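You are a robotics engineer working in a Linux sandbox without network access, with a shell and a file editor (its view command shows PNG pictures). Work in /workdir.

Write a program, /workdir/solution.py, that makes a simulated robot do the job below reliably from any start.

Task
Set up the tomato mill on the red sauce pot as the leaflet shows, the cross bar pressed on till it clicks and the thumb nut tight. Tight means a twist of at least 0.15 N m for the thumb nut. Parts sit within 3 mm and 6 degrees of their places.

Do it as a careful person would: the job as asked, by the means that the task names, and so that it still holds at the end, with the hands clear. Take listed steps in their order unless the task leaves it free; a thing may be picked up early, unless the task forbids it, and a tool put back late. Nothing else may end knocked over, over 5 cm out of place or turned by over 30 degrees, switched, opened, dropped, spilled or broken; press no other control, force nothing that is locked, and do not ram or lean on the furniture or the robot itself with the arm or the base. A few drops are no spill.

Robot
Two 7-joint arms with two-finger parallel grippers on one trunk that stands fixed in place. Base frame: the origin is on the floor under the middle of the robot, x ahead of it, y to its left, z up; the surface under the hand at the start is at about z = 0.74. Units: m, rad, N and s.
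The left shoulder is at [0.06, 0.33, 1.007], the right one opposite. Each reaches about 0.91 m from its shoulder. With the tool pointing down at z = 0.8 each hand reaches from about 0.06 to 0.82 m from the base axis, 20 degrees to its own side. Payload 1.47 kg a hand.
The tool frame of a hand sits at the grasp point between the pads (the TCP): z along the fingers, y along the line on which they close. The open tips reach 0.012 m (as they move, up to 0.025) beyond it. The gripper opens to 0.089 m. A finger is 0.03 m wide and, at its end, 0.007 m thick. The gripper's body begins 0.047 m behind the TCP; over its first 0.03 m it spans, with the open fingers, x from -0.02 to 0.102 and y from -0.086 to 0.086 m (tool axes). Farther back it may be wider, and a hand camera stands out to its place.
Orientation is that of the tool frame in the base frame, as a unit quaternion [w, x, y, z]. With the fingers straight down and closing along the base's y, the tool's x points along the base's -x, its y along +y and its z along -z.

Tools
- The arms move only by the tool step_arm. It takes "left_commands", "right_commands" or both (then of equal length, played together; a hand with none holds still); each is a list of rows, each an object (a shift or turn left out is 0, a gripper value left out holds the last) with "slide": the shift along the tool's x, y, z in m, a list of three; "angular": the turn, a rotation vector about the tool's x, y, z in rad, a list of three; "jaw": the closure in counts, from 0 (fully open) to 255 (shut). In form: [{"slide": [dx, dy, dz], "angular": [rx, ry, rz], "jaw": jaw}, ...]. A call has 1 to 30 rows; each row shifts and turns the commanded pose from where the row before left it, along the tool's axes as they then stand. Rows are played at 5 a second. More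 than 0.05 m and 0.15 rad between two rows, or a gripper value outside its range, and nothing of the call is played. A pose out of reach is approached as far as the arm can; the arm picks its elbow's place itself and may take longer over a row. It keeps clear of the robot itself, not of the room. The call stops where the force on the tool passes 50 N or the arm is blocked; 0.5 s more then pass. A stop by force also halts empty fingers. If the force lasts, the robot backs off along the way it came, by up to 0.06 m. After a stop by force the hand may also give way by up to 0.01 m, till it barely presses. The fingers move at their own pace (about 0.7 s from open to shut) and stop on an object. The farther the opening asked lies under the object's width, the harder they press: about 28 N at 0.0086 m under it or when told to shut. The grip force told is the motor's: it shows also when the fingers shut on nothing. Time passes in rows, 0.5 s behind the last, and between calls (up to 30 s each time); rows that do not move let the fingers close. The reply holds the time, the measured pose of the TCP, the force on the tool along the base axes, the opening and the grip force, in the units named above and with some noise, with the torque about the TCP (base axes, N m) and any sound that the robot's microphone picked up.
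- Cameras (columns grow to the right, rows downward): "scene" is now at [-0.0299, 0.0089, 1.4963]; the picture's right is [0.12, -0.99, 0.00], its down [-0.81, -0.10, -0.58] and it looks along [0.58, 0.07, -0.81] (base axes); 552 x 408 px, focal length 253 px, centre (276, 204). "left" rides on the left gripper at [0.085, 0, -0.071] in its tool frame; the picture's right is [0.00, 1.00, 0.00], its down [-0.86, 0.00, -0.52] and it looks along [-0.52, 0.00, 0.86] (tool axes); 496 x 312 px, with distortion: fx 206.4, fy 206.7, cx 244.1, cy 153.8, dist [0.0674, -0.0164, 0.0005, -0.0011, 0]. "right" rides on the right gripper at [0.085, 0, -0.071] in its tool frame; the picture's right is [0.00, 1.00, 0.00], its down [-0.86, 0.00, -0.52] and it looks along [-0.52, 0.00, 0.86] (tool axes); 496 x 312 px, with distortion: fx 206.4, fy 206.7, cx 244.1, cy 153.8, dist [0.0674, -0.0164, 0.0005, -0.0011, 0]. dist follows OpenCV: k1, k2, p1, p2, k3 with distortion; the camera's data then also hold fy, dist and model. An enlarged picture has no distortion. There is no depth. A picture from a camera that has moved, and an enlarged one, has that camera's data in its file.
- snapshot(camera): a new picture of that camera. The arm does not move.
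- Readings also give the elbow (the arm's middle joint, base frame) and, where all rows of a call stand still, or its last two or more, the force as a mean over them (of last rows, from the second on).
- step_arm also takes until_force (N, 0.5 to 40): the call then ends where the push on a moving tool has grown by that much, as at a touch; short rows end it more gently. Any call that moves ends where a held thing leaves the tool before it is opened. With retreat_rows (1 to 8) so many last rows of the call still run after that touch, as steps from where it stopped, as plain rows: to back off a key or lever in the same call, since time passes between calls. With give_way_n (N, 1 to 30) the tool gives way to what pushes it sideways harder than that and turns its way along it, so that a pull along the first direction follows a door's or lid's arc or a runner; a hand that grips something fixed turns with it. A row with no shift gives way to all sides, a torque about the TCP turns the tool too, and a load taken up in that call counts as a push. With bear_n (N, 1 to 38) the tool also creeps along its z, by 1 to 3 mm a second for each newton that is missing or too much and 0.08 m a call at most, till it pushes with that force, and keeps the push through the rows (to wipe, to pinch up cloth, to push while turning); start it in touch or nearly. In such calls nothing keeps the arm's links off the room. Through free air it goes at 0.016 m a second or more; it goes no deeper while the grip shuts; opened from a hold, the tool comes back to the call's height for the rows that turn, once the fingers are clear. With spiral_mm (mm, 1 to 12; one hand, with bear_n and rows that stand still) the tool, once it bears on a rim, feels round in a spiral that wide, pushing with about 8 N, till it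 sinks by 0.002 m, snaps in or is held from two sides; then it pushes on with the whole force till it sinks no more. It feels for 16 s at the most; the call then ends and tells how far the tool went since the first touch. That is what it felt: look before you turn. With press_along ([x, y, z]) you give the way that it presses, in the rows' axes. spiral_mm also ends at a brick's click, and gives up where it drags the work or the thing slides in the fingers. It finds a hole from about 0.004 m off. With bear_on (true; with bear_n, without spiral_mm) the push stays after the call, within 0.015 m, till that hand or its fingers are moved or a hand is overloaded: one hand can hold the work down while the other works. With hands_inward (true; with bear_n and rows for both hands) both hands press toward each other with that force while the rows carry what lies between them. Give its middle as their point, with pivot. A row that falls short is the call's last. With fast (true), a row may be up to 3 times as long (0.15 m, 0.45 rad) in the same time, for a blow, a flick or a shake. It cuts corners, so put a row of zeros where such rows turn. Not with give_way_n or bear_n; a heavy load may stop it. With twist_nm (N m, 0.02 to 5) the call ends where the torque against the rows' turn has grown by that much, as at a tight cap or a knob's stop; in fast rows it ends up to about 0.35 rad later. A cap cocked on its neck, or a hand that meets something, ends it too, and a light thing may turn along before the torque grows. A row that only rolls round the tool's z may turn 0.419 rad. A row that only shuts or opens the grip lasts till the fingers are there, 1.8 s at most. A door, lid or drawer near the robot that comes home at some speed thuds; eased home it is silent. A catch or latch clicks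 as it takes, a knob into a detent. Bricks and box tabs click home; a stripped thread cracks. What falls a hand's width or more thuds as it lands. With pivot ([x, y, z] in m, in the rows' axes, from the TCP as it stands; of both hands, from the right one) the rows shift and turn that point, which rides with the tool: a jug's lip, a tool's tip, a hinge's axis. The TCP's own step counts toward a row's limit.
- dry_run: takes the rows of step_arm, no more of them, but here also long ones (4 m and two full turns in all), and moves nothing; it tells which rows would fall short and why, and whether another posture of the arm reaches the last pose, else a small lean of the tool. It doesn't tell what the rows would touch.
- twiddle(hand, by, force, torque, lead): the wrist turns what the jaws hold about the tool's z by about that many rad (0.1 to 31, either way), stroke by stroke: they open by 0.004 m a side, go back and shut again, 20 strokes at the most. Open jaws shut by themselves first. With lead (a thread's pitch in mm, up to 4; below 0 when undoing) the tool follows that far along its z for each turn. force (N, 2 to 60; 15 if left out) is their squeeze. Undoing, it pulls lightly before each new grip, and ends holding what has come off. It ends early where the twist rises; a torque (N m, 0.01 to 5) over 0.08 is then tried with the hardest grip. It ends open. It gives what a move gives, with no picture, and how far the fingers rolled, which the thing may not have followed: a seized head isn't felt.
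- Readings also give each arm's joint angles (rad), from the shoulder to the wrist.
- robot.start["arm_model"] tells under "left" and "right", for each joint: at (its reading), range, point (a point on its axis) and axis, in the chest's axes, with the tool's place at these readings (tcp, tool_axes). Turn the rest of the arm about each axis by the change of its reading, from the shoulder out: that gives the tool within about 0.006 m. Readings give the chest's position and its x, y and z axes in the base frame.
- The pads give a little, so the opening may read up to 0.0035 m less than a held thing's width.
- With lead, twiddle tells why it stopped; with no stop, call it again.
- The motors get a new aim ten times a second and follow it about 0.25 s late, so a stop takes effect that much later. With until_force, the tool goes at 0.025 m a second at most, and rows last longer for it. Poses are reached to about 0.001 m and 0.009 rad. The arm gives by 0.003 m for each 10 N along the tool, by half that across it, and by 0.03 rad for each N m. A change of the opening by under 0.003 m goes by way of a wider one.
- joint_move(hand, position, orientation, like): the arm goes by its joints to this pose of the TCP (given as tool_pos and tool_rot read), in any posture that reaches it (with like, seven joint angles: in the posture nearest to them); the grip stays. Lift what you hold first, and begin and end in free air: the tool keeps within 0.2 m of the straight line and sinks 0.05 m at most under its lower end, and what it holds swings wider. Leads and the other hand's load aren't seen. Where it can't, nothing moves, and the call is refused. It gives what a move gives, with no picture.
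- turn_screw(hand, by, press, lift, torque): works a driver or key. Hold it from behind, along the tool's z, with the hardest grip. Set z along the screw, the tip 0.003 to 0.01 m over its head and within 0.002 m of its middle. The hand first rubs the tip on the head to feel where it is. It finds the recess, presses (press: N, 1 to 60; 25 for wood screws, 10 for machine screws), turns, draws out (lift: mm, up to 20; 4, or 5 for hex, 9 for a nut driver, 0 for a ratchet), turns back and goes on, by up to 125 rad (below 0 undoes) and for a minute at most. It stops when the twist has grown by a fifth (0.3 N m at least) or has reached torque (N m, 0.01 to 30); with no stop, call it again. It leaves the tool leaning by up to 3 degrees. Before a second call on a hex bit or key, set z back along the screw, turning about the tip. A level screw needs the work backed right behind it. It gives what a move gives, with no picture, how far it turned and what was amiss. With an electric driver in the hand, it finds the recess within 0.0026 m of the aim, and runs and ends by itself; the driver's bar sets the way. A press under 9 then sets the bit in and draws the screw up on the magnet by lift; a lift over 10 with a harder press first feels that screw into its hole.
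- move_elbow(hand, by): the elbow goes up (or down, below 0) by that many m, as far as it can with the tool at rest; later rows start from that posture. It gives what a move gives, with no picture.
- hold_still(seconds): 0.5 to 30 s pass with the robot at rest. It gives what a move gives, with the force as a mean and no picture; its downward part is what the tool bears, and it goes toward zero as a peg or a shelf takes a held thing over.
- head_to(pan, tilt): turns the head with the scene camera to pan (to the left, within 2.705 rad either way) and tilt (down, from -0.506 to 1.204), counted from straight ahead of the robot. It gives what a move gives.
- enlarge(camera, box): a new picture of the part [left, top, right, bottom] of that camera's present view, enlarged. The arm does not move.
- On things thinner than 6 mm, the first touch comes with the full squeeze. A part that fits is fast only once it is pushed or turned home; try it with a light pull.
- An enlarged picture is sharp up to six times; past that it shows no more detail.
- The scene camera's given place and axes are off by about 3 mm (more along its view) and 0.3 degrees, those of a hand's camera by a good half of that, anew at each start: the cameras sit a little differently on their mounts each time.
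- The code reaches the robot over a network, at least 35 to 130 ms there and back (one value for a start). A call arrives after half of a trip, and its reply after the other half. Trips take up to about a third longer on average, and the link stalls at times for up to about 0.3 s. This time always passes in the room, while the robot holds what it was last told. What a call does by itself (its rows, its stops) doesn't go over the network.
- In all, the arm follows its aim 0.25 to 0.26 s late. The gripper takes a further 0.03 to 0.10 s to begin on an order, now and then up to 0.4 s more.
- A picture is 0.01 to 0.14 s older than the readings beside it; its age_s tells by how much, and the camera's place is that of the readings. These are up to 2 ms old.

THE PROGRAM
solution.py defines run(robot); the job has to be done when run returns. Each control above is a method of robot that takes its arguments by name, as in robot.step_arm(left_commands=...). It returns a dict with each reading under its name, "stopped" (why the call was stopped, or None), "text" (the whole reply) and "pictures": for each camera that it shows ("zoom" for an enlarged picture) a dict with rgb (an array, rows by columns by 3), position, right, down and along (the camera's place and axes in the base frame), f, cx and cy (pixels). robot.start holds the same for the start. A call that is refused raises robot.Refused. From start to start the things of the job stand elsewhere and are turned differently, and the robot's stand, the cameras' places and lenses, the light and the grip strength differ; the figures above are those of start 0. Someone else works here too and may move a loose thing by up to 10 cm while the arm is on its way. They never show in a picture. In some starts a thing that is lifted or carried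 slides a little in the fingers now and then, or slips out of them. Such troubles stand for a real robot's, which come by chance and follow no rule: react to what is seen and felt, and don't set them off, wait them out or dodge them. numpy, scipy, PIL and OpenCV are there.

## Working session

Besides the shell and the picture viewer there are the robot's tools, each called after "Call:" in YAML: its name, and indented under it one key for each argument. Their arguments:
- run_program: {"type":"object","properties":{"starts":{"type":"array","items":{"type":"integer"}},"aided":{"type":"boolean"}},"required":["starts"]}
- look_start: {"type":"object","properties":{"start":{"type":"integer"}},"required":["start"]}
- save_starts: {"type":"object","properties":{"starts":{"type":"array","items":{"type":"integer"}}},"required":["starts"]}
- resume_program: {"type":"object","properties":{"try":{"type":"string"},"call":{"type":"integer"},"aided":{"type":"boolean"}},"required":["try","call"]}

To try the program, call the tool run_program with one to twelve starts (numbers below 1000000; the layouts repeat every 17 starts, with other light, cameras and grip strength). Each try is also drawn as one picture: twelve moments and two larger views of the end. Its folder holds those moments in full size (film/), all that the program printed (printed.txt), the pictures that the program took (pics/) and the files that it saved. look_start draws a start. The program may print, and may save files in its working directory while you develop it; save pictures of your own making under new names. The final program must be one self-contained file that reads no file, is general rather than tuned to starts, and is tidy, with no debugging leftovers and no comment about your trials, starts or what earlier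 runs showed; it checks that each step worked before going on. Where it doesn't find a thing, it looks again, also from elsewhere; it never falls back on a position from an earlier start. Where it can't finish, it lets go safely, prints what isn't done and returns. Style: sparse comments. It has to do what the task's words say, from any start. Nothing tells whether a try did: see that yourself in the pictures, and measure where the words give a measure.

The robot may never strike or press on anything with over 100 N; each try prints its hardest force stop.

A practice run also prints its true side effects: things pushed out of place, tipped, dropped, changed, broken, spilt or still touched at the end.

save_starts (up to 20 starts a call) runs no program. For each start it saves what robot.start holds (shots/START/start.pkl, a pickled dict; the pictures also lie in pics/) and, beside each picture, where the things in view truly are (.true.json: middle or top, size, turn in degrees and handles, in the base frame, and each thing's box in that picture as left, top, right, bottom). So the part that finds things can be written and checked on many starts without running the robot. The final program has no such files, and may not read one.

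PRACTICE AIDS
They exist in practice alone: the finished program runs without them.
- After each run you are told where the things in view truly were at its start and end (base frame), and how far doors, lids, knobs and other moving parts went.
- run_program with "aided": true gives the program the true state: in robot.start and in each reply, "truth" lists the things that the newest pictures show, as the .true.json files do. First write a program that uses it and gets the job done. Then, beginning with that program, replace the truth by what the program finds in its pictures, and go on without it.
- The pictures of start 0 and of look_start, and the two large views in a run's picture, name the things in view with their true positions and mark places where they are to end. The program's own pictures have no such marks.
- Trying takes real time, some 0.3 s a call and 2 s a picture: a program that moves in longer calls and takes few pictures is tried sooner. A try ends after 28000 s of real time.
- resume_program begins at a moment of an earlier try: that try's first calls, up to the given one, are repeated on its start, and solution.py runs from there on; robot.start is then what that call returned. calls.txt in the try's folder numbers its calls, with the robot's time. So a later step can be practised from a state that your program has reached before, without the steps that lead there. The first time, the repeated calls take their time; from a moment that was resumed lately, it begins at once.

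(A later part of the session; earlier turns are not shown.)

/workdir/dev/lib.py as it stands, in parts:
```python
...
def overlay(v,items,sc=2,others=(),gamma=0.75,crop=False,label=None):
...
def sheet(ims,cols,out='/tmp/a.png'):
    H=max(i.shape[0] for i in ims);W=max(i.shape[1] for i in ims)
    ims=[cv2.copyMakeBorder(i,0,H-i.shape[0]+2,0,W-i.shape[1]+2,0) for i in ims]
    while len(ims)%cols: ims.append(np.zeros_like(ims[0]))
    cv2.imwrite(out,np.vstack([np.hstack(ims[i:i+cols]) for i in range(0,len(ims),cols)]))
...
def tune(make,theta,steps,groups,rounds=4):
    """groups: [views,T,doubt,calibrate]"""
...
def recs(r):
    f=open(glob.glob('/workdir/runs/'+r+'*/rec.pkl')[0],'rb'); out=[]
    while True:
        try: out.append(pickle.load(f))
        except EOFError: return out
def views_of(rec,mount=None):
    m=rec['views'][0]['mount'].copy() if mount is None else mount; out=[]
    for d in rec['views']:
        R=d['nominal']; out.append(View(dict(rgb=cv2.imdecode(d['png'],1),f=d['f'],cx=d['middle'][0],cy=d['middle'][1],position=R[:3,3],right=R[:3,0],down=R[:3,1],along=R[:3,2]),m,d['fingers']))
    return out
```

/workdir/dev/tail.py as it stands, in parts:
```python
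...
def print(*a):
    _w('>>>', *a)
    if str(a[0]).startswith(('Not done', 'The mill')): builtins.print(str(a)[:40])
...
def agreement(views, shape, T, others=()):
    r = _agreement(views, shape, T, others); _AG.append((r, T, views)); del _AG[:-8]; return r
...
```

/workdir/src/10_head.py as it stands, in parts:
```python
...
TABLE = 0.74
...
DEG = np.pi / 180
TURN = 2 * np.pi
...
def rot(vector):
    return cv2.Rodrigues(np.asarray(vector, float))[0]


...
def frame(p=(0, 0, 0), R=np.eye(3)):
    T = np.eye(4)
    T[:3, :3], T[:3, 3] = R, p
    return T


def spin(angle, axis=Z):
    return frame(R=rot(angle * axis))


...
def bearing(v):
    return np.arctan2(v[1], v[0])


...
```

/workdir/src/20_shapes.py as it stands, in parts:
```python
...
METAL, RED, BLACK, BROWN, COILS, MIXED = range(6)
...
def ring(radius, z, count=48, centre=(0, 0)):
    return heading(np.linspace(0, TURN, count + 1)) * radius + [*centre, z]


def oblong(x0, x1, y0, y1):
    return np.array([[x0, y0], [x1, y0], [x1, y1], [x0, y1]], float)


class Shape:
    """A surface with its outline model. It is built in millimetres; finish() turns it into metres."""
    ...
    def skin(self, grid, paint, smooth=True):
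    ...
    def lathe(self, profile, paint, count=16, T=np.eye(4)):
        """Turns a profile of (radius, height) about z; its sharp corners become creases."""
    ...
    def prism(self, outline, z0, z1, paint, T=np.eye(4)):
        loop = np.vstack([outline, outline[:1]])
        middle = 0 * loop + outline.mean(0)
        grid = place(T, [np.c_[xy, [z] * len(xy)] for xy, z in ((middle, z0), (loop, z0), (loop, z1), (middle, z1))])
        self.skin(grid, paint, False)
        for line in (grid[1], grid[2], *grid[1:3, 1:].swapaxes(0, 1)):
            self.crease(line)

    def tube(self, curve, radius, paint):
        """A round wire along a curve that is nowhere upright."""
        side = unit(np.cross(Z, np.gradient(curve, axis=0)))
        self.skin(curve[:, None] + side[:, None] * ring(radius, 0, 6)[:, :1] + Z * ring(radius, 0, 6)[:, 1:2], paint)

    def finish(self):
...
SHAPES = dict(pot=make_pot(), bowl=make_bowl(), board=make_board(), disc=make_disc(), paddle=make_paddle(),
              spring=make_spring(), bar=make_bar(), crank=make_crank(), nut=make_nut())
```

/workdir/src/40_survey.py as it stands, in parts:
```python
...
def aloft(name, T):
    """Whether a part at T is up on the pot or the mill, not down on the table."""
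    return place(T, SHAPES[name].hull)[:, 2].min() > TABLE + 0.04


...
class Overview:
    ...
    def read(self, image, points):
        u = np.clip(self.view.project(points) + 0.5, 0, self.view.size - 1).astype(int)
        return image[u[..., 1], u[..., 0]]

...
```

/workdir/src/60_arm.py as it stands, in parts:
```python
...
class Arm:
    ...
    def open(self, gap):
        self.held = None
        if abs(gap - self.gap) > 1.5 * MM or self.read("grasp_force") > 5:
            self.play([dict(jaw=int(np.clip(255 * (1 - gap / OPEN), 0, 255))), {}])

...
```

```bash
cd /workdir; grep -v '^    #' runs/026_start36/log.txt | cut -c1-200 | sed -n '10,50p' | grep -v '^      '
```

```text
8 -- install bowl call 12
41 MATCH#0 bowl ok [0.85 0.75 0.71 0.65] (590.1,353.2,740.3) y41.6 l0.2 ERR(-0.2,1.2,0.3) dy-0.4 tilt0 cpu5 [ 1.6 -1.   3.8 -1.4  3.3  1.8]
41 -- bring_pot call 20
52 MATCH#1 pot ok [0.8  0.73] (609.9,80.4,740.0) y178.6 l0.0 ERR(0.3,0.3,-0.1) dy-1.4 tilt0 cpu2 
66 GRASP#2 pot the hand did not get hold of the pot [0.8  0.72 0.46] (610.0,80.5,739.9) y178.7 l0.0 ERR(0.4,0.3,-0.2) dy-1.3 tilt0 gap 0.2
66 >>> setback: the hand did not get hold of the pot
66 -- back_off call 30
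70 -- install bowl call 31
70 -- bring_pot call 31
75 MATCH#3 pot FAIL [0.08 0.1 ] (614.7,73.9,740.0) y59.6 l0.0 ERR(66.4,-67.4,-0.0) dy58.6 tilt0 cpu2 
75 >>> the pot is not where it was expected: looking further
80 SIGHT#4 pot ['(544.0,140.5,740.0) y179.2 l0.0ERR(-3.6,-0.6,0.0) dy-1.8 tilt0'] cpu2
91 MATCH#5 pot ok [0.74 0.69] (548.1,141.4,740.1) y-176.0 l0.1 ERR(0.4,0.2,0.1) dy3.0 tilt0 cpu3 
104 GRASP#6 pot ok [0.72 0.71 0.57] (548.0,141.4,740.1) y-176.0 l0.1 ERR(0.3,0.2,-0.0) dy3.0 tilt0 gap 5.9
113 MATCH#7 pot ok [0.79 0.67] (529.8,130.8,740.0) y-0.5 l0.0 ERR(-0.6,0.9,-0.1) dy0.5 tilt0 cpu5 
124 MATCH#8 bowl ok [0.84 0.76] (589.8,353.1,740.1) y41.6 l0.2 ERR(-0.5,1.1,0.1) dy-0.4 tilt0 cpu3 
124 PLAN bowl  tilt 25 pitch 25 yaw 160 gap 18 q [-0.37  0.74  0.    1.25  0.33  1.47  2.33] cpu0
138 GRASP#9 bowl ok [0.83 0.76 0.64] (589.8,353.2,740.0) y41.6 l0.2 ERR(-0.5,1.1,0.1) dy-0.4 tilt0 gap 4.4
140 HAND#10 bowl ok [0.2, 0.37, 0.39, 0.32] d [-4.7  0.3 12.3] [-0.2  0.4  1.2] (591.3,348.2,758.6) y40.4 l0.3 ERR(1.9,-8.4,-0.4) dy0.4 tilt3 cpu2
140 -- put_on bowl call 74
146 BASE#11 pot ok [0.6] (529.7,132.0,740.1) y-0.6 l0.2 ERR(-0.7,1.9,-0.3) dy0.4 tilt0 gap 4.4
146 HAND#12 bowl ok [0.28, 0.42, 0.4, 0.42] d [-2.6 -0.1 -0.6] [-0.8  2.2  0.3] (529.1,128.5,867.9) y178.2 l2.3 ERR(2.1,8.8,2.5) dy1.2 tilt4 cpu2
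153 HAND#13 bowl ok [0.4, 0.39, 0.38, 0.34] d [ 0.1 -0.1 -0. ] [-0.2 -0.2 -0. ] (529.4,131.6,818.0) y179.7 l0.3 ERR(1.7,10.4,0.1) dy1.7 tilt3 cpu3
157 -- insert call 82
175 MATCH#14 bowl ok [0.88 0.74] (528.6,123.5,804.6) y179.8 l0.6 ERR(0.3,-0.1,0.6) dy-0.2 tilt0 cpu1 
175 >>> setback: the bowl does not sit in its place
175 -- back_off call 100
175 -- install bowl call 100
181 MATCH#15 bowl ok [0.86 0.77] (528.4,123.8,804.2) y179.8 l0.3 ERR(0.3,-0.0,0.3) dy-0.2 tilt0 cpu4 
181 PLAN bowl  tilt 25 pitch 25 yaw -62 gap 18 q [ 0.8  -0.13  0.    2.33 -0.55  0.88  0.05] cpu0
194 GRASP#16 bowl ok [0.84 0.78 0.56] (528.3,123.7,803.8) y179.8 l0.5 ERR(0.2,-0.0,-0.2) dy-0.2 tilt0 gap 4.9
197 HAND#17 bowl ok [0.28, 0.41, 0.44, 0.45] d [-3.8  0.   9.4] [-0.7 -0.4  0.8] (529.4,128.6,858.3) y179.2 l1.0 ERR(3.1,6.7,1.8) dy0.2 tilt3 cpu2
197 -- put_on bowl call 112
200 BASE#18 pot ok [0.65] (529.7,131.9,740.1) y-0.6 l0.1 ERR(-0.7,1.9,-0.1) dy0.4 tilt0 gap 4.6
200 HAND#19 bowl ok [0.43, 0.45, 0.43, 0.45] d [-0.  -0.1 -0. ] [ 0.2 -0.3 -0. ] (529.9,131.6,868.4) y179.5 l0.4 ERR(3.8,7.3,-1.7) dy-0.5 tilt2 cpu2
206 HAND#20 bowl ok [0.49, 0.46, 0.49, 0.45] d [0.1 0.1 0. ] [-0.2  0.   0.1] (528.0,131.4,817.8) y179.4 l0.4 ERR(3.3,6.4,0.9) dy-0.6 tilt2 cpu2
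209 -- insert call 119
228 MATCH#21 bowl ok [0.84 0.73] (528.1,124.3,804.7) y179.6 l0.4 ERR(-0.1,0.5,0.6) dy-0.4 tilt0 cpu1 
228 >>> setback: the bowl does not sit in its place
228 -- back_off call 137
```

```bash
cd /workdir; grep -v '^    #' runs/026_start50/log.txt | cut -c1-170 | sed -n '11,200p' | grep -v '^      ' | grep -v 'BASE\|put_on\|install' | awk '{print}' | head -120; sed -n '/-- tighten/,/MATCH/p' runs/026_start51/log.txt | cut -c1-250
```

```text
47 MATCH#0 bowl ok [0.85 0.78 0.76 0.73] (483.8,363.3,740.4) y17.7 l0.1 ERR(0.3,1.5,0.5) dy-0.3 tilt0 cpu5 [ 0.4  0.7  1.7  0.9 -0.2 -0.5]
47 -- bring_pot call 21
54 POSTURE [ 0.58 -0.07  0.    2.28 -0.38  0.72  2.41] [0.424, -0.068, 0.155, 2.276, -0.368, 0.721, 2.403]
58 MATCH#1 pot ok [0.71 0.59] (533.8,79.1,740.0) y175.0 l0.1 ERR(1.1,0.9,-0.1) dy-1.0 tilt0 cpu3 
66 MATCH#2 bowl ok [0.84 0.79] (483.7,363.3,740.1) y17.7 l0.1 ERR(0.2,1.4,0.1) dy-0.3 tilt0 cpu2 
66 PLAN bowl  tilt 25 pitch 25 yaw 80 gap 18 q [ 0.01  0.72  0.    1.25 -0.07  1.6   1.41] cpu0
79 GRASP#3 bowl ok [0.85 0.79 0.67] (483.8,363.3,740.1) y17.7 l0.2 ERR(0.3,1.4,0.1) dy-0.3 tilt0 gap 4.8
81 HAND#4 bowl ok [0.32, 0.58, 0.55, 0.48] d [-0.4  0.   2.2] [-2.2 -0.1  1.2] (485.3,362.2,763.6) y16.9 l2.1 ERR(-1.3,1.0,3.3) dy-0.1 tilt2 cpu2
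84 POSTURE [ 0.47 -0.32  0.    2.63  0.15  0.36 -1.79] [0.031, 0.546, -0.035, 1.319, -0.058, 1.702, 1.365]
86 >>> setback: the bowl slipped out of the hand
86 -- back_off call 39
87 -- bring_pot call 40
92 MATCH#5 pot ok [0.75 0.64] (533.8,78.9,739.9) y174.7 l0.0 ERR(1.2,0.7,-0.1) dy-1.3 tilt0 cpu3 
99 SIGHT#6 bowl ['(587.7,345.8,739.8) y39.3 l0.0ERR(7.1,5.5,-0.0) dy0.3 tilt0'] cpu8
117 MATCH#7 bowl ok [0.84 0.78] (581.7,340.6,739.9) y39.5 l0.1 ERR(1.1,0.3,0.1) dy0.5 tilt0 cpu3 
117 PLAN bowl  tilt 25 pitch 25 yaw 158 gap 18 q [-0.34  0.71  0.    1.29  0.32  1.45  2.32] cpu0
130 GRASP#8 bowl ok [0.83 0.78 0.66] (581.5,340.6,740.0) y39.5 l0.1 ERR(0.9,0.4,0.1) dy0.5 tilt0 gap 4.0
132 HAND#9 bowl ok [0.29, 0.45, 0.38, 0.44] d [0.2 0.1 6.5] [-1.4  0.8  1.4] (579.0,340.0,762.1) y37.9 l1.3 ERR(-2.9,-3.1,1.2) dy-1.1 tilt2 cpu1
138 HAND#11 bowl ok [0.35, 0.55, 0.38, 0.49] d [-3.5 -0.3 -3.8] [-1.3 -1.1  1.4] (528.8,80.3,868.7) y173.9 l2.2 ERR(0.7,2.6,1.6) dy-0.1 tilt2 cpu2
145 HAND#12 bowl ok [0.46, 0.61, 0.61, 0.56] d [ 0.8  0.3 -0. ] [-0.5  0.8 -0.3] (534.0,76.2,818.2) y174.2 l1.1 ERR(1.5,1.4,0.5) dy0.2 tilt1 cpu2
147 -- insert call 75
167 MATCH#13 bowl ok [0.87 0.74] (533.0,78.1,804.5) y174.8 l0.2 ERR(0.1,0.6,0.5) dy-0.2 tilt0 cpu1 
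186 MATCH#14 bowl ok [0.78 0.67 0.69 0.68] (532.6,77.5,804.6) y174.8 l0.2 ERR(-0.3,0.0,0.6) dy-0.2 tilt0 cpu12 [-0.7 -0.   4.  -0.6  2.3  0.7]
202 MATCH#15 disc ok [0.67 0.59] (438.2,-149.2,739.7) y-4.1 l0.1 ERR(0.2,-0.2,-0.4) dy0.0 tilt0 cpu0 
202 PLAN disc  tilt 0 pitch 0 yaw -49 gap 28 q [0.45 0.04 0.   2.4  0.   0.7  1.31] cpu1
212 GRASP#16 disc ok [0.72 0.63 0.5 ] (438.1,-149.2,739.3) y-15.1 l0.1 ERR(0.1,-0.2,-0.7) dy0.0 tilt0 gap 14.0
214 HAND#17 disc ok [0.74, 0.77, 0.77, 0.77] d [-0.4  0.5  1.6] [-0.  -0.1  0. ] (437.0,-149.1,767.1) y-15.0 l0.1 ERR(-0.9,-0.1,-2.1) dy0.0 tilt0 cpu0
218 HAND#19 disc ok [0.6, 0.6, 0.6, 0.6] d [ 0.   0.1 -0.3] [ 0.1 -0.2 -0. ] (532.1,77.8,913.0) y-5.3 l0.1 ERR(-0.9,-0.2,-2.1) dy0.0 tilt0 cpu1
224 HAND#20 disc ok [0.66, 0.67, 0.67, 0.67] d [-0.5  0.2  0.2] [ 0.  -0.1  0. ] (531.8,77.6,817.9) y-5.3 l0.2 ERR(-1.2,0.6,-2.3) dy0.0 tilt0 cpu1
226 -- insert call 122
243 MATCH#21 disc ok [0.78 0.65] (533.7,76.7,810.7) y-7.7 l2.9 ERR(0.3,-0.2,-0.2) dy0.0 tilt0 cpu1 
243 MATCH#22 bowl ok [0.77 0.66] (532.4,77.2,804.3) y174.9 l0.2 ERR(-0.3,-0.4,0.3) dy-0.1 tilt0 cpu1 
253 MATCH#23 paddle ok [0.65 0.72] (712.8,-349.4,739.0) y-5.4 l2.7 ERR(-0.1,-1.0,1.4) dy0.6 tilt3 cpu4 
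253 PLAN paddle  tilt 3 pitch 0 yaw 23 gap 24 q [-0.05  0.74  0.    1.16  0.04  1.26 -0.46] cpu1
265 GRASP#24 paddle ok [0.58 0.74 0.71] (712.5,-349.4,738.8) y-5.4 l2.7 ERR(-0.4,-1.0,1.2) dy0.6 tilt3 gap 10.2
267 HAND#25 paddle ok [0.64, 0.66, 0.66, 0.67] d [-0.1  0.3  0.1] [0.3 0.2 0.1] (713.1,-349.4,768.2) y-5.5 l3.0 ERR(-0.9,-0.4,1.5) dy0.5 tilt3 cpu1
271 HAND#27 paddle ok [0.53, 0.55, 0.55, 0.55] d [0.4 0.1 0.7] [ 0.3  0.6 -0.1] (533.5,77.1,908.4) y52.4 l0.4 ERR(-0.3,-1.2,-1.7) dy0.4 tilt0 cpu1
278 HAND#28 paddle ok [0.57, 0.59, 0.59, 0.59] d [-0.4  0.  -0.3] [-0.  -0.5  0.1] (534.7,76.7,838.3) y52.2 l0.6 ERR(0.5,-0.7,-1.8) dy0.2 tilt1 cpu1
279 -- insert call 159
303 MATCH#29 paddle ok [0.57 0.66] (534.1,78.1,810.2) y51.6 l0.4 ERR(0.1,-0.3,-0.9) dy-0.4 tilt0 cpu1 
309 MATCH#30 spring ok [0.52 0.67] (495.2,-421.3,745.9) y-13.4 l0.8 ERR(0.5,-1.2,-2.4) dy0.0 tilt0 cpu2 
309 PLAN spring  tilt 15 pitch 15 yaw 119 gap 31 q [-0.1  -0.02  0.    2.46 -0.39  0.6  -1.87] cpu3
324 GRASP#31 spring ok [0.54 0.67 0.67] (494.9,-421.1,745.8) y-34.8 l1.1 ERR(0.3,-1.1,-2.5) dy0.0 tilt0 gap 16.9
326 HAND#32 spring ok [0.57, 0.58, 0.49, 0.44] d [-0.3  0.4 -0.1] [-0.2 -1.4  0.1] (495.5,-422.9,776.7) y-34.8 l1.6 ERR(0.8,-1.6,-1.7) dy0.0 tilt0 cpu1
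330 HAND#34 spring ok [0.6, 0.47, 0.49, 0.45] d [0.1 0.  0.2] [ 0.  -0.3 -0. ] (534.8,76.4,956.1) y21.3 l0.2 ERR(1.9,0.5,-2.1) dy0.0 tilt2 cpu1
334 HAND#35 spring ok [0.6, 0.56, 0.48, 0.54] d [-0.1  0.2  0. ] [-0. -0.  0.] (533.9,77.2,934.5) y21.3 l0.2 ERR(1.0,0.3,-1.7) dy0.0 tilt2 cpu1
336 -- insert call 200
374 MATCH#36 spring ok [0.53 0.68] (533.3,77.2,850.5) y17.8 l0.8 ERR(0.4,0.1,-3.7) dy0.0 tilt0 cpu1 
374 MATCH#37 paddle ok [0.49 0.59] (533.6,78.2,810.3) y51.6 l0.4 ERR(0.5,-0.2,-0.8) dy-0.4 tilt0 cpu1 
374 MATCH#38 bowl ok [0.73 0.71] (532.9,77.8,803.9) y174.6 l0.7 ERR(-0.2,0.0,-0.5) dy-0.4 tilt0 cpu1 
384 MATCH#39 bar ok [0.73 0.8 ] (437.7,-408.7,735.2) y166.4 l1.2 ERR(1.7,-0.6,-6.8) dy0.4 tilt0 cpu1 
384 PLAN bar  NONE cpu0
384 PLAN bar makeshift NONE cpu0
384 -- rake bar call 250
384 >>> setback: the bar lies where the hand cannot get at it
384 -- back_off call 250
396 MATCH#40 bar ok [0.84 0.87] (436.6,-408.3,738.1) y166.3 l0.9 ERR(0.7,-0.3,-2.4) dy0.3 tilt0 cpu1 
396 PLAN bar  NONE cpu0
396 PLAN bar makeshift NONE cpu0
396 -- rake bar call 255
396 >>> setback: the bar lies where the hand cannot get at it
396 -- back_off call 255
409 MATCH#41 bar ok [0.87 0.63] (436.0,-407.9,739.1) y166.3 l1.5 ERR(0.1,0.2,-2.1) dy0.3 tilt0 cpu1 
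409 PLAN bar  NONE cpu0
409 PLAN bar makeshift NONE cpu0
409 -- rake bar call 260
409 >>> setback: the bar lies where the hand cannot get at it
409 -- back_off call 260
420 MATCH#42 bar ok [0.82 0.85] (435.3,-407.8,739.6) y166.2 l1.2 ERR(-0.6,0.3,-1.5) dy0.2 tilt0 cpu1 
420 PLAN bar  tilt 1 pitch 0 yaw -14 gap 38 q [-0.19 -0.05  0.    2.52 -0.03  0.68  0.07] cpu0
430 GRASP#43 bar ok [0.74 0.85 0.88] (435.4,-408.1,739.0) y166.4 l1.1 ERR(-0.6,-0.1,-1.5) dy0.4 tilt0 gap 24.0
432 HAND#44 bar ok [0.64, 0.87, 0.85, 0.87] d [-0.4  0.6  2.6] [-0.1 -0.2  0. ] (434.5,-408.3,766.6) y166.3 l1.1 ERR(-0.4,-0.2,-3.4) dy0.3 tilt0 cpu0
435 HAND#46 bar ok [0.65, 0.8, 0.65, 0.79] d [-0.1 -0.4  2.1] [ 0.1  0.2 -0.1] (532.8,77.8,954.0) y-95.2 l0.4 ERR(-0.2,-1.2,-2.7) dy-0.2 tilt1 cpu1
438 HAND#47 bar ok [0.8, 0.82, 0.82, 0.82] d [-0.2  0.3 -0.4] [-0.1 -0.3  0.1] (532.9,77.1,936.3) y-95.3 l0.4 ERR(-0.1,-0.8,-3.6) dy-0.3 tilt1 cpu1
440 -- insert call 280
454 -- click call 296
485 >>> setback: the bar did not click on
485 -- back_off call 327
487 -- set_aside call 328
505 MATCH#48 bowl ok [0.67 0.7 ] (532.5,78.2,804.9) y174.8 l0.6 ERR(-0.2,0.4,0.6) dy-0.2 tilt0 cpu3 
513 MATCH#49 spring ok [0.53 0.61] (532.8,79.2,852.2) y18.1 l2.9 ERR(-0.3,1.3,-2.3) dy0.0 tilt0 cpu1 
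513 MATCH#50 paddle ok [0.67 0.54] (534.2,78.5,810.1) y52.4 l0.3 ERR(0.0,0.2,-0.9) dy0.4 tilt0 cpu1 
520 MATCH#51 bar ok [0.81 0.78] (349.9,-96.7,740.1) y-89.7 l0.8 ERR(-0.2,-0.7,-0.1) dy0.3 tilt0 cpu1 
520 PLAN bar  tilt 1 pitch 0 yaw 90 gap 38 q [ 0.68 -0.11  0.    2.59 -0.01  0.65 -0.88] cpu0
529 GRASP#52 bar ok [0.81 0.78 0.62] (349.9,-96.6,740.1) y-89.7 l1.2 ERR(-0.1,-0.6,-0.3) dy0.3 tilt0 gap 23.9
531 HAND#53 bar ok [0.58, 0.87, 0.86, 0.76] d [-0.9  0.6  3.5] [-0.1 -0.4  0.1] (349.5,-97.3,766.4) y-89.9 l1.4 ERR(0.4,-1.3,-4.6) dy0.1 tilt0 cpu0
535 HAND#55 bar ok [0.74, 0.76, 0.7, 0.67] d [ 0.1 -0.5  0.3] [ 0.1  0.1 -0.2] (533.7,78.8,957.4) y-95.0 l0.2 ERR(0.7,-1.2,-1.9) dy-0.0 tilt2 cpu1
539 HAND#56 bar ok [0.8, 0.81, 0.8, 0.81] d [-0.1  0.2 -0.2] [-0.  -0.1  0.1] (533.7,78.1,937.8) y-95.1 l0.1 ERR(0.7,-1.9,-2.3) dy-0.1 tilt2 cpu1
540 -- insert call 363
554 -- click call 380
589 MATCH#57 bar ok [0.63 0.69] (530.5,77.0,887.5) y-94.8 l0.2 ERR(-0.5,-0.9,-0.8) dy0.2 tilt0 cpu0 
589 MATCH#58 paddle ok [0.49 0.65] (531.6,79.4,810.6) y52.5 l0.7 ERR(-0.6,0.8,-0.5) dy-0.5 tilt0 cpu1 
596 MATCH#59 crank ok [0.55 0.79] (440.2,-264.0,738.6) y-136.2 l0.3 ERR(-0.3,-0.4,-1.5) dy-0.2 tilt0 cpu0 
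596 PLAN crank  tilt 0 pitch 0 yaw -136 gap 36 q [ 0.16 -0.07  0.    2.55 -0.01  0.67  2.54] cpu0
608 GRASP#60 crank ok [0.52 0.71 0.66] (439.5,-263.5,739.4) y-136.0 l0.6 ERR(-0.8,-0.1,-0.7) dy-0.0 tilt0 gap 21.9
610 HAND#61 crank ok [0.37, 0.59, 0.58, 0.59] d [-1.6  0.4  2.6] [ 0.2 -0.3  0.6] (441.5,-262.5,767.0) y-136.5 l0.4 ERR(0.1,0.9,-3.2) dy-0.5 tilt0 cpu0
614 HAND#63 crank ok [0.48, 0.5, 0.5, 0.49] d [-0.3  0.1 -0.3] [0.  0.2 0. ] (530.7,78.3,955.2) y-127.5 l0.3 ERR(0.1,0.7,-2.8) dy-0.5 tilt0 cpu0
617 HAND#64 crank ok [0.49, 0.49, 0.48, 0.55] d [2.5 0.2 3.8] [-0.   3.  -0.1] (529.8,75.7,932.0) y-127.4 l3.2 ERR(-0.1,-0.2,-7.7) dy-0.4 tilt0 cpu0
618 -- insert call 433
647 MATCH#65 crank ok [0.67 0.56] (529.9,76.8,906.3) y-126.7 l6.8 ERR(0.7,0.3,1.4) dy0.3 tilt8 cpu0 
647 MATCH#66 paddle ok [0.56 0.7 ] (532.3,78.5,809.6) y54.1 l1.7 ERR(1.1,0.2,0.2) dy1.1 tilt2 cpu1 
656 MATCH#67 nut ok [0.62 0.65] (639.4,-482.3,739.5) y-1.8 l0.3 ERR(0.4,-1.2,-0.5) dy0.0 tilt0 cpu1 
656 PLAN nut  tilt 30 pitch 30 yaw 57 gap 40 q [-0.03  0.85  0.    1.19 -0.45  1.4  -0.87] cpu0
667 GRASP#68 nut ok [0.62 0.62 0.63] (639.3,-481.9,739.9) y-1.8 l0.5 ERR(0.3,-0.8,-0.2) dy0.0 tilt0 gap 25.6
669 HAND#69 nut ok [0.51, 0.55, 0.54, 0.56] d [-1.5  0.4  2.9] [ 0.  -1.7  0. ] (638.0,-483.6,769.4) y-1.9 l2.2 ERR(-0.9,-3.2,-1.9) dy0.0 tilt0 cpu0
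672 HAND#71 nut ok [0.52, 0.54, 0.51, 0.54] d [-0.4 -0.  -0.2] [ 0.   0.3 -0.1] (530.9,74.7,957.6) y84.0 l0.4 ERR(2.0,-1.3,-1.5) dy0.0 tilt2 cpu0
676 HAND#72 nut ok [0.51, 0.51, 0.51, 0.51] d [0.1 0.  0.2] [ 0.   0.4 -0. ] (530.3,75.3,934.8) y84.0 l0.3 ERR(2.4,-1.7,-1.2) dy0.0 tilt2 cpu0
678 -- insert call 482
709 MATCH#73 nut ok [0.53 0.54] (529.3,76.2,923.5) y90.2 l1.2 ERR(0.1,0.3,-0.7) dy0.0 tilt1 cpu0 
709 -- tighten call 513
920 MATCH#74 crank ok [0.6  0.63] (527.8,78.7,905.4) y139.6 l2.2 ERR(-1.2,0.6,-1.2) dy-0.4 tilt2 cpu0 
920 MATCH#75 nut ok [0.69 0.66] (527.2,78.2,917.8) y2.7 l2.3 ERR(-0.9,-0.5,-0.5) dy0.0 tilt2 cpu0 
920 -- centre call 533
935 MATCH#76 pot ok [0.26 0.33 0.24] (532.1,78.6,741.0) y175.9 l0.6 ERR(-0.0,0.4,0.1) dy-0.1 tilt0 cpu1 [-0.7 -0.   4.  -0.6  2.3  0.7]
935 MATCH#77 bowl ok [0.63 0.49 0.48] (528.8,77.5,804.4) y174.7 l0.1 ERR(0.1,-0.0,0.5) dy-0.3 tilt0 cpu1 [-0.7 -0.   4.  -0.6  2.3  0.7]
935 MATCH#78 nut FAIL [0.67 0.58 0.  ] (527.7,78.3,917.0) y-7.7 l3.7 ERR(-0.6,-0.1,-1.5) dy0.0 tilt2 cpu0 [-0.7 -0.   4.  -0.6  2.3  0.7]
935 >>> setback: the nut is not where it was expected
935 -- back_off call 547
940 -- centre call 548
957 MATCH#79 pot ok [0.34 0.28 0.29] (531.7,78.0,740.9) y175.0 l0.6 ERR(-0.4,-0.2,0.1) dy-1.0 tilt0 cpu1 [-0.7 -0.   4.  -0.6  2.3  0.7]
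521 -- tighten call 381
    #382 step_arm r t523.3 p[554.9, 71.1, 982.8] F[0.3, 0.2, -0.3] M[0.01, 0.04, -0.01] gap 40.4 q3 -0.03 
    #383 joint_move r t526.9 p[590.1, 65.4, 987.0] F[-0.3, 0.3, -0.8] M[-0.06, 0.0, 0.0] gap 40.4 q3 0.00 
    #384 step_arm r t529.3 p[589.8, 66.0, 952.8] F[-0.2, 0.3, -0.3] M[0.03, 0.01, 0.04] gap 40.4 q3 0.01 
    #385 step_arm l t530.5 p[300.2, 420.1, 1280.3] F[-0.4, 0.2, 0.2] M[-0.02, -0.02, 0.0] gap 0.0 q3 0.00 
    #386 joint_move l t534.0 p[511.8, 200.4, 944.1] F[0.1, -0.4, -0.4] M[-0.01, -0.01, -0.01] gap 0.0 q3 -0.02 
    #387 step_arm l t537.4 p[541.4, 148.6, 938.7] F[-0.1, 0.5, 0.4] M[0.03, 0.0, 0.0] gap 0.0 q3 0.06 
    #388 twiddle r t578.5 p[588.1, 65.2, 952.0] F[-0.5, -0.7, -0.3] M[0.0, 0.0, -0.02] gap 38.8 q3 -0.29 ['fingers rolled: 12.008', 'strokes: 5']
    #389 twiddle r t626.9 p[588.4, 65.0, 951.1] F[-0.5, -0.1, 0.8] M[0.02, 0.01, 0.01] gap 38.8 q3 -0.15 ['fingers rolled: 12.008', 'strokes: 5']
    #390 twiddle r t674.5 p[587.4, 64.5, 948.9] F[-0.5, 0.0, 0.1] M[0.0, -0.02, 0.0] gap 38.4 q3 -0.04 ['fingers rolled: 12.008', 'strokes: 5']
    #391 twiddle r t710.9 p[587.0, 64.3, 947.7] F[0.1, 0.0, -0.6] M[0.02, 0.01, -0.04] gap 38.2 q3 -0.21 ['fingers rolled: 6.981', 'strokes: 4', 'stopped: it turns too hard, or the strokes slip, at about 0.19 N m']
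    #392 twiddle r t734.8 p[585.2, 65.2, 947.8] F[-0.1, 0.0, 0.2] M[0.03, 0.0, 0.01] gap 38.2 q3 0.32 ['fingers rolled: 0.768', 'strokes: 2', 'stopped: the twist at the wrist rose to the torque asked for']
    #393 step_arm r t736.2 p[585.2, 65.2, 947.8] F[0.4, 0.0, 0.2] M[0.03, -0.01, -0.02] gap 40.2 q3 0.32 
    #394 step_arm r t737.6 p[584.7, 65.2, 988.2] F[-0.1, -0.3, 0.0] M[0.01, 0.02, 0.02] gap 40.2 q3 0.32 
    #395 step_arm l t739.7 p[510.6, 200.7, 944.2] F[0.5, 0.1, 0.6] M[0.0, 0.01, 0.0] gap 0.0 q3 -0.02 
    #396 joint_move l t743.3 p[299.9, 420.2, 1279.9] F[0.9, 0.0, 0.5] M[0.01, 0.02, 0.03] gap 0.0 q3 0.01 
    #397 joint_move r t745.2 p[550.4, 49.8, 1005.5] F[0.6, 0.3, -0.5] M[-0.01, -0.01, 0.02] gap 40.2 q3 0.03 
    #400 joint_move r t750.8 p[546.9, 60.3, 1005.8] F[0.0, 0.6, 0.5] M[-0.01, 0.04, 0.01] gap 40.2 q3 -0.04 
751 MATCH#59 crank ok [0.67 0.6 ] (588.0,66.2,903.8) y137.6 l1.1 ERR(1.6,0.2,-2.6) dy0.6 tilt1 cpu0 
```

```bash
cd /workdir; export OMP_NUM_THREADS=1 OPENBLAS_NUM_THREADS=1; cat > /tmp/t1.py <<'E'
exec(open('/workdir/dev/lib.py').read())
R=recs('026_start36'); ims=[]
for i in (10,12,13,19):
    r=R[i]; v=views_of(r)[0]; ims.append(overlay(v,[(SHAPES['bowl'],r['T'])],1.6)); print(r['truth']['bowl'])
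sheet(ims,2)
E
rm -f /tmp/a.png; python3 /tmp/t1.py
```

```text
{'name': 'mill bowl', 'centre': [0.629, 0.39, 0.816], 'size': [0.226, 0.301, 0.097], 'yaw': -50.0, 'tilt': 3, 'foot_top_z': [0.759, 0.874]}
{'name': 'mill bowl', 'centre': [0.475, 0.124, 0.925], 'size': [0.226, 0.301, 0.097], 'yaw': 87.0, 'tilt': 4, 'foot_top_z': [0.864, 0.985]}
{'name': 'mill bowl', 'centre': [0.476, 0.123, 0.875], 'size': [0.226, 0.301, 0.097], 'yaw': 88.0, 'tilt': 3, 'foot_top_z': [0.818, 0.933]}
{'name': 'mill bowl', 'centre': [0.474, 0.124, 0.924], 'size': [0.226, 0.301, 0.097], 'yaw': 90.0, 'tilt': 2, 'foot_top_z': [0.87, 0.979]}
```

View /tmp/a.png

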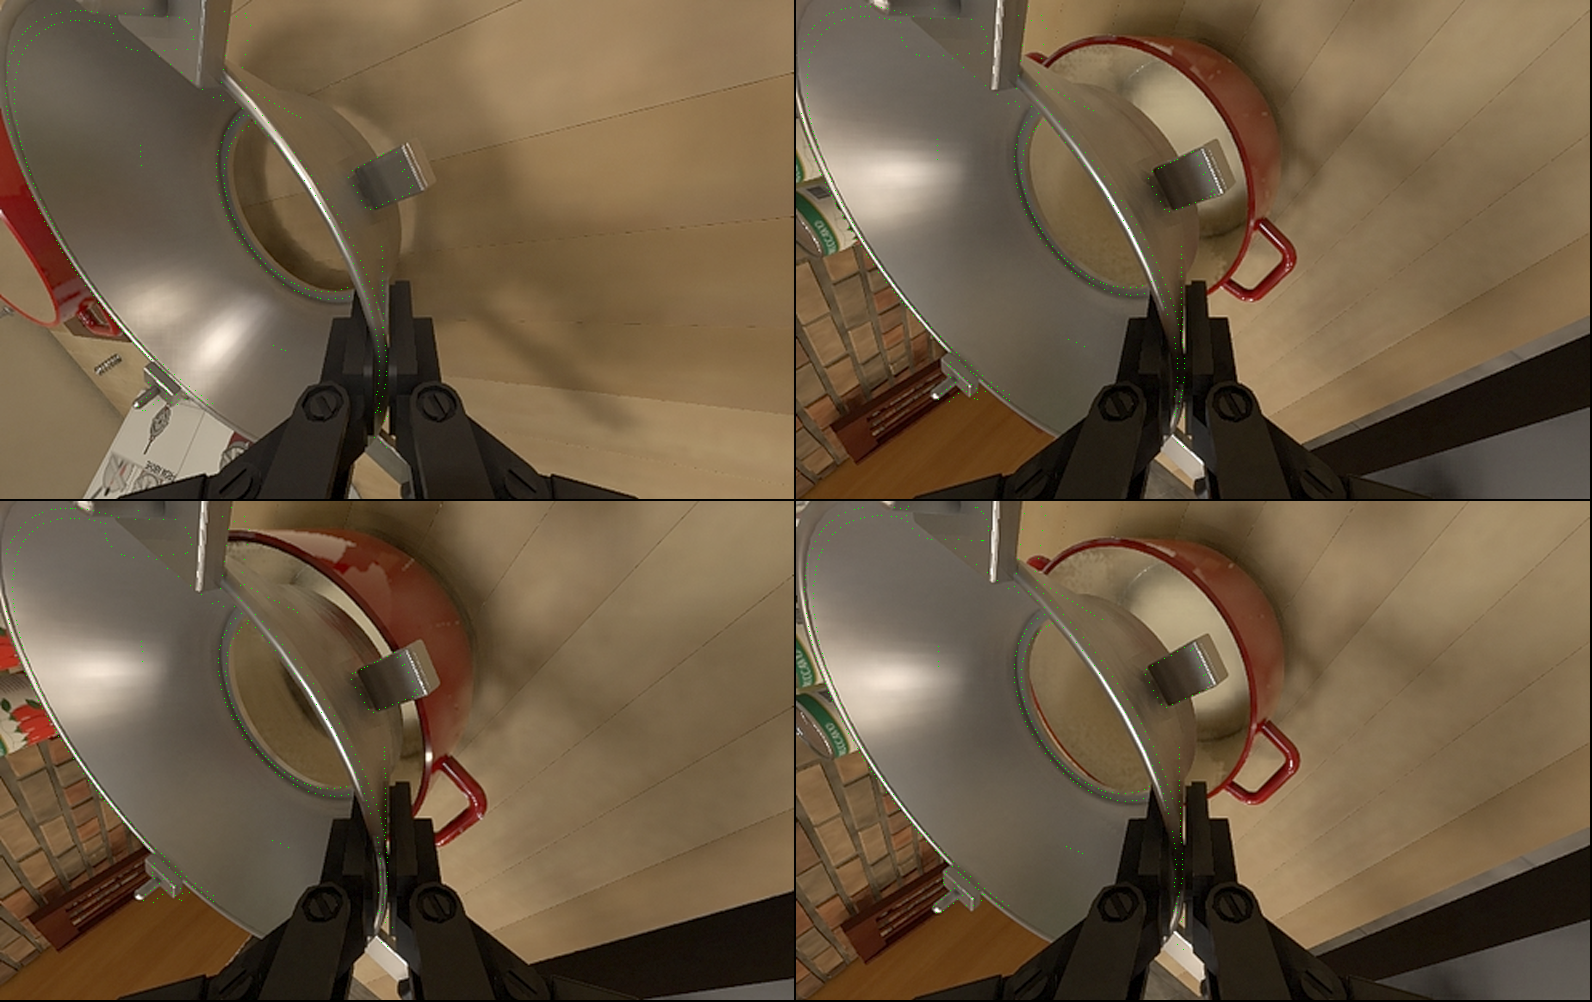

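```bash
cd /workdir; export OMP_NUM_THREADS=1 OPENBLAS_NUM_THREADS=1; cat > /tmp/t2.py <<'E'
exec(open('/workdir/dev/lib.py').read())
def make(ri,ro,lz,r0,r1,z1,rr,rz,rt,ex,e0,ez0,ez1,pr,hw,hz,ht,lip,bw,bz,h0,h1,h2,h3,hz0):
    s = Shape(3.5)
    s.lathe([(ri, lz), (ro, lz)], METAL, 40)
    s.skin(np.array([ring(r, z, 40) for r, z in ((r0, 0), (r1, z1), (rr, rz-1))]), METAL)
    s.tube(ring(rr, rz, 128), rt, METAL)
    for side in (1, -1):
        s.prism(oblong(-ex, ex, e0 * side, 113 * side), ez0, ez1, METAL)
        s.lathe([(pr, ez1), (pr, 94), (pr-.4, 95.5), (1.5, 96.6), (0, 97)], METAL, 10, frame([0, 103 * side, 0]))
    for angle in (60, 180, 300):
        s.prism(oblong(75, 98.5, -hw, hw), hz, hz+ht, METAL, spin(angle * DEG))
        s.prism(oblong(96.5, 98.5, -hw, hw), lip, hz, METAL, spin(angle * DEG))
    s.prism(oblong(92, h0, -bw, bw), bz-1, bz+1, METAL)
    s.lathe([(0, h0), (h1, h0), (h2, 150), (h3, 185), (h3-.5, 196), (8, 201), (0, 202.5)], BLACK, 12, frame([0, 0, hz0], rot(Y * TURN / 4)))
    return s.finish()
th=dict(ri=53.8,ro=59.5,lz=3.8,r0=61,r1=61.5,z1=11,rr=94.8,rz=77,rt=1.1,ex=11.8,e0=94,ez0=77.5,ez1=83,pr=3,hw=8,hz=36,ht=2,lip=28,bw=8,bz=70,h0=119,h1=8.8,h2=10.3,h3=11.3,hz0=70)
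st={k:.3 for k in th}; st.update(z1=1,lip=1.2,rt=.15,pr=.15,rr=.2,bz=.6,hz0=.6,h0=.6,hz=.5)
G=[]
for run in ['025_start36','025_start50','026_start36','026_start50','026_start51']:
    for r in recs(run):
        if r['kind']=='match' and r['name']=='bowl' and len(r['views'])==4:
            T=r['T']; T=frame([*T[:2,3],TABLE+.064*aloft('bowl',T)],rot(bearing(T[:,0])*Z)); G.append([views_of(r),T,[.01,.01,1e-5,1e-4,1e-4,.2],True])
    last=[r for r in recs(run) if r['kind']=='match' and r['name']=='bowl' and len(r['views'])==3][:1]
    for r in last: G.append([views_of(r,G[-1][0][0].mount),frame([*r['T'][:2,3],.804],rot(bearing(r['T'][:,0])*Z)),[.01,.01,1e-5,1e-4,1e-4,.2],False])
S=tune(make,th,st,G,3)
for g in G: print(g[0][0].mount*1000,agreement(g[0],S,g[1]))
sheet([overlay(v,[(S,G[-1][1])],1.6) for v in G[-1][0]]+[overlay(G[-2][0][1],[(S,G[-2][1])],1.6)],2)
E
rm -f /tmp/a.png; time python3 /tmp/t2.py
```

```text
0.7219 {'ri': 53.5, 'ro': 59.5, 'lz': 3.8, 'r0': 60.1, 'r1': 60.6, 'z1': 14.0, 'rr': 94.8, 'rz': 77.3, 'rt': 1.1, 'ex': 11.5, 'e0': 93.1, 'ez0': 77.8, 'ez1': 82.7, 'pr': 2.85, 'hw': 7.7, 'hz': 36.0, 'ht': 1.7, 'lip': 29.2, 'bw': 8.6, 'bz': 69.4, 'h0': 118.4, 'h1': 8.2, 'h2': 10.3, 'h3': 11.0, 'hz0': 69.4}
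0.7288 {'ri': 53.5, 'ro': 59.5, 'lz': 3.8, 'r0': 61.0, 'r1': 60.3, 'z1': 14.0, 'rr': 94.8, 'rz': 77.6, 'rt': 1.1, 'ex': 11.5, 'e0': 92.8, 'ez0': 78.1, 'ez1': 82.7, 'pr': 2.85, 'hw': 7.7, 'hz': 36.5, 'ht': 1.4, 'lip': 32.8, 'bw': 8.6, 'bz': 69.4, 'h0': 118.4, 'h1': 8.5, 'h2': 10.3, 'h3': 11.0, 'hz0': 69.4}
0.7371 {'ri': 53.65, 'ro': 59.65, 'lz': 3.65, 'r0': 61.3, 'r1': 60.3, 'z1': 14.0, 'rr': 94.8, 'rz': 77.75, 'rt': 1.03, 'ex': 11.5, 'e0': 92.65, 'ez0': 78.25, 'ez1': 82.85, 'pr': 2.93, 'hw': 7.7, 'hz': 36.75, 'ht': 1.25, 'lip': 34.6, 'bw': 8.6, 'bz': 69.7, 'h0': 118.4, 'h1': 8.35, 'h2': 10.45, 'h3': 11.0, 'hz0': 69.7}
[ 2.0964 -0.3673  2.0864 -0.9112  1.7847 -0.5931] [0.8957 0.7957 0.7791 0.7239]
[-0.1302  0.6381 -0.1466  0.0677  0.9017 -0.5345] [0.9011 0.839  0.812  0.8375]
[ 1.8608 -0.4823  2.3433 -0.4848  3.0856 -1.1959] [0.8774 0.8179 0.7692 0.7504]
[ 0.4364  0.7877 -0.2969  0.6307 -0.6898  0.0022] [0.8976 0.8456 0.7971 0.8207]
[-0.4377  0.006   2.0816 -1.1446  1.3591  1.0205] [0.8169 0.7356 0.7612 0.708 ]
[-0.4377  0.006   2.0816 -1.1446  1.3591  1.0205] [0.4525 0.4206 0.4784]
[ 1.3424 -2.0118  1.7678 -1.9096 -2.0767  0.9287] [0.8051 0.6994 0.7838 0.6416]
[ 0.0215 -1.7172  1.381  -1.1764 -1.9042  0.7078] [0.8957 0.7435 0.7584 0.7955]
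[ 0.0215 -1.7172  1.381  -1.1764 -1.9042  0.7078] [0.4566 0.4822 0.4676]
real	8m35.268s
user	8m34.758s
sys	0m0.424s
```

```bash
cd /workdir; sed -n '/-- click call 296/,/setback/p' runs/026_start50/log.txt | cut -c1-150 | awk 'NR%2==1'; sed -n '/-- click call 380/,/MATCH/p' runs/026_start50/log.txt | cut -c1-150 | awk 'NR%3==1 || /snap|click/' ; sed -n '/-- click call/,/MATCH/p' runs/026_start51/log.txt | cut -c1-150 | awk 'NR%2==1|| /snap|click/'
```

```text
454 -- click call 296
    #298 step_arm r t455.5 p[533.3, 78.3, 933.0] F[2.4, -0.6, 5.1] M[-0.06, -0.01, -0.01] gap 24.0 q3 -0.00 
    #300 step_arm r t457.5 p[534.0, 78.9, 933.3] F[-0.3, -0.6, 9.5] M[-0.06, 0.05, 0.01] gap 24.0 q3 -0.00 
    #302 step_arm r t459.6 p[534.5, 78.8, 933.3] F[-1.6, -1.3, 10.8] M[-0.13, 0.03, -0.02] gap 24.0 q3 -0.00 
    #304 step_arm r t461.6 p[534.8, 79.3, 933.1] F[-2.1, -2.1, 13.0] M[-0.13, 0.04, 0.01] gap 24.0 q3 -0.00 
    #306 step_arm r t463.6 p[535.1, 79.4, 933.2] F[-2.7, -2.3, 15.4] M[-0.14, 0.07, 0.01] gap 24.0 q3 -0.00 
    #308 step_arm r t465.6 p[534.7, 78.9, 933.1] F[-1.4, -1.7, 15.3] M[-0.16, 0.0, -0.02] gap 24.0 q3 -0.00 
    #310 step_arm r t467.6 p[534.5, 78.8, 933.1] F[-1.5, -1.8, 15.3] M[-0.15, 0.04, -0.03] gap 24.0 q3 -0.00 
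    #312 step_arm r t469.7 p[534.5, 78.8, 933.1] F[-1.0, -2.9, 14.8] M[-0.13, 0.03, -0.01] gap 24.0 q3 -0.00 
    #314 step_arm r t471.7 p[534.4, 78.6, 933.1] F[0.2, -1.2, 15.5] M[-0.11, -0.03, 0.03] gap 24.0 q3 -0.00 
    #316 step_arm r t473.8 p[534.5, 78.6, 933.1] F[-1.1, -0.8, 15.1] M[-0.11, 0.07, 0.01] gap 24.0 q3 -0.00 
    #318 step_arm r t475.8 p[534.6, 78.6, 933.1] F[-0.2, -0.8, 15.7] M[-0.09, 0.02, -0.01] gap 24.0 q3 -0.00 
    #320 step_arm r t477.8 p[534.6, 78.6, 933.1] F[-0.6, -1.0, 15.2] M[-0.09, 0.03, -0.01] gap 24.0 q3 -0.00 
    #322 step_arm r t479.9 p[534.7, 78.6, 933.1] F[-1.0, -0.5, 14.5] M[-0.09, 0.0, -0.01] gap 24.0 q3 -0.00 
    #324 step_arm r t481.9 p[534.6, 78.6, 933.1] F[-0.6, -0.7, 15.5] M[-0.12, 0.05, -0.03] gap 24.0 q3 -0.00 
    #326 step_arm r t483.9 p[534.6, 78.6, 933.1] F[0.4, 0.4, 16.0] M[-0.1, 0.02, -0.03] gap 24.0 q3 -0.00 
485 >>> setback: the bar did not click on
554 -- click call 380
    #383 step_arm r t557.4 p[533.3, 78.8, 932.2] F[-0.6, -0.9, 6.7] M[-0.05, 0.03, -0.01] gap 23.9 q3 0.02 
    #386 step_arm r t560.4 p[533.7, 78.8, 932.1] F[-1.0, -1.9, 12.1] M[-0.11, 0.01, 0.0] gap 23.9 q3 0.02 
    #389 step_arm r t563.4 p[533.9, 78.9, 932.1] F[-1.3, -2.6, 15.1] M[-0.14, 0.01, -0.02] gap 23.9 q3 0.02 
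    #392 step_arm r t566.4 p[534.1, 78.7, 931.8] F[-2.2, -1.7, 17.4] M[-0.16, 0.06, 0.05] gap 23.9 q3 0.02 
    #395 step_arm r t569.5 p[533.6, 78.4, 931.8] F[-0.8, -1.7, 17.6] M[-0.11, 0.01, 0.0] gap 23.9 q3 0.02 
    #398 step_arm r t572.5 p[533.6, 78.5, 931.8] F[-0.8, -1.7, 18.2] M[-0.13, -0.01, 0.01] gap 23.9 q3 0.02 
    #401 step_arm r t575.6 p[533.6, 78.5, 931.8] F[-0.1, -1.5, 17.0] M[-0.11, -0.01, 0.03] gap 23.9 q3 0.02 
    #404 step_arm r t578.6 p[533.6, 78.5, 931.8] F[1.0, -0.1, 18.3] M[-0.12, 0.01, 0.02] gap 23.9 q3 0.02 
    #406 step_arm r t580.6 p[530.5, 76.2, 913.4] F[0.1, -2.0, -4.1] M[-0.1, -0.02, -0.01] gap 23.9 q3 0.02 ['heard: snap']
    #407 step_arm r t581.9 p[531.7, 77.3, 917.7] F[-0.2, 0.1, -0.1] M[-0.01, -0.01, 0.03] gap 36.6 q3 0.02 
    #412 joint_move r t589.0 p[544.4, 37.2, 1038.4] F[0.2, 0.8, -0.5] M[-0.02, -0.01, 0.01] gap 36.6 q3 -0.01 
371 -- click call 262
    #264 step_arm r t372.8 p[588.9, 65.8, 924.9] F[-0.6, -2.7, -1.0] M[-0.05, 0.01, 0.03] gap 24.0 q3 0.04 
    #266 step_arm r t374.7 p[588.7, 65.9, 922.1] F[0.0, -0.9, -1.6] M[-0.04, 0.02, 0.02] gap 24.0 q3 0.04 
    #268 step_arm r t376.6 p[588.2, 65.6, 919.3] F[0.5, 0.6, -0.7] M[-0.02, -0.05, 0.07] gap 24.0 q3 0.04 
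    #270 step_arm r t378.5 p[588.5, 66.1, 917.1] F[0.7, -1.7, -2.1] M[-0.02, -0.05, 0.07] gap 24.0 q3 0.04 
    #272 step_arm r t380.4 p[588.4, 65.8, 915.9] F[-0.5, -0.6, 1.2] M[-0.13, -0.04, -0.01] gap 24.0 q3 0.04 
    #273 step_arm r t381.4 p[588.5, 65.1, 914.6] F[-0.6, -1.1, 2.2] M[-0.14, -0.02, 0.05] gap 24.0 q3 0.04 ['heard: snap']
    #274 step_arm r t382.5 p[588.2, 65.4, 913.8] F[-0.8, -0.7, 0.0] M[-0.01, -0.03, 0.0] gap 37.1 q3 0.04 
    #276 joint_move r t386.7 p[564.5, 33.1, 1039.3] F[0.1, 0.6, 0.3] M[0.0, -0.01, 0.02] gap 37.1 q3 0.04 
390 MATCH#40 bar ok [0.76 0.68] (589.2,64.1,889.2) y81.4 l0.6 ERR(0.2,-0.8,-0.0) dy-0.6 tilt0 cpu1 
```

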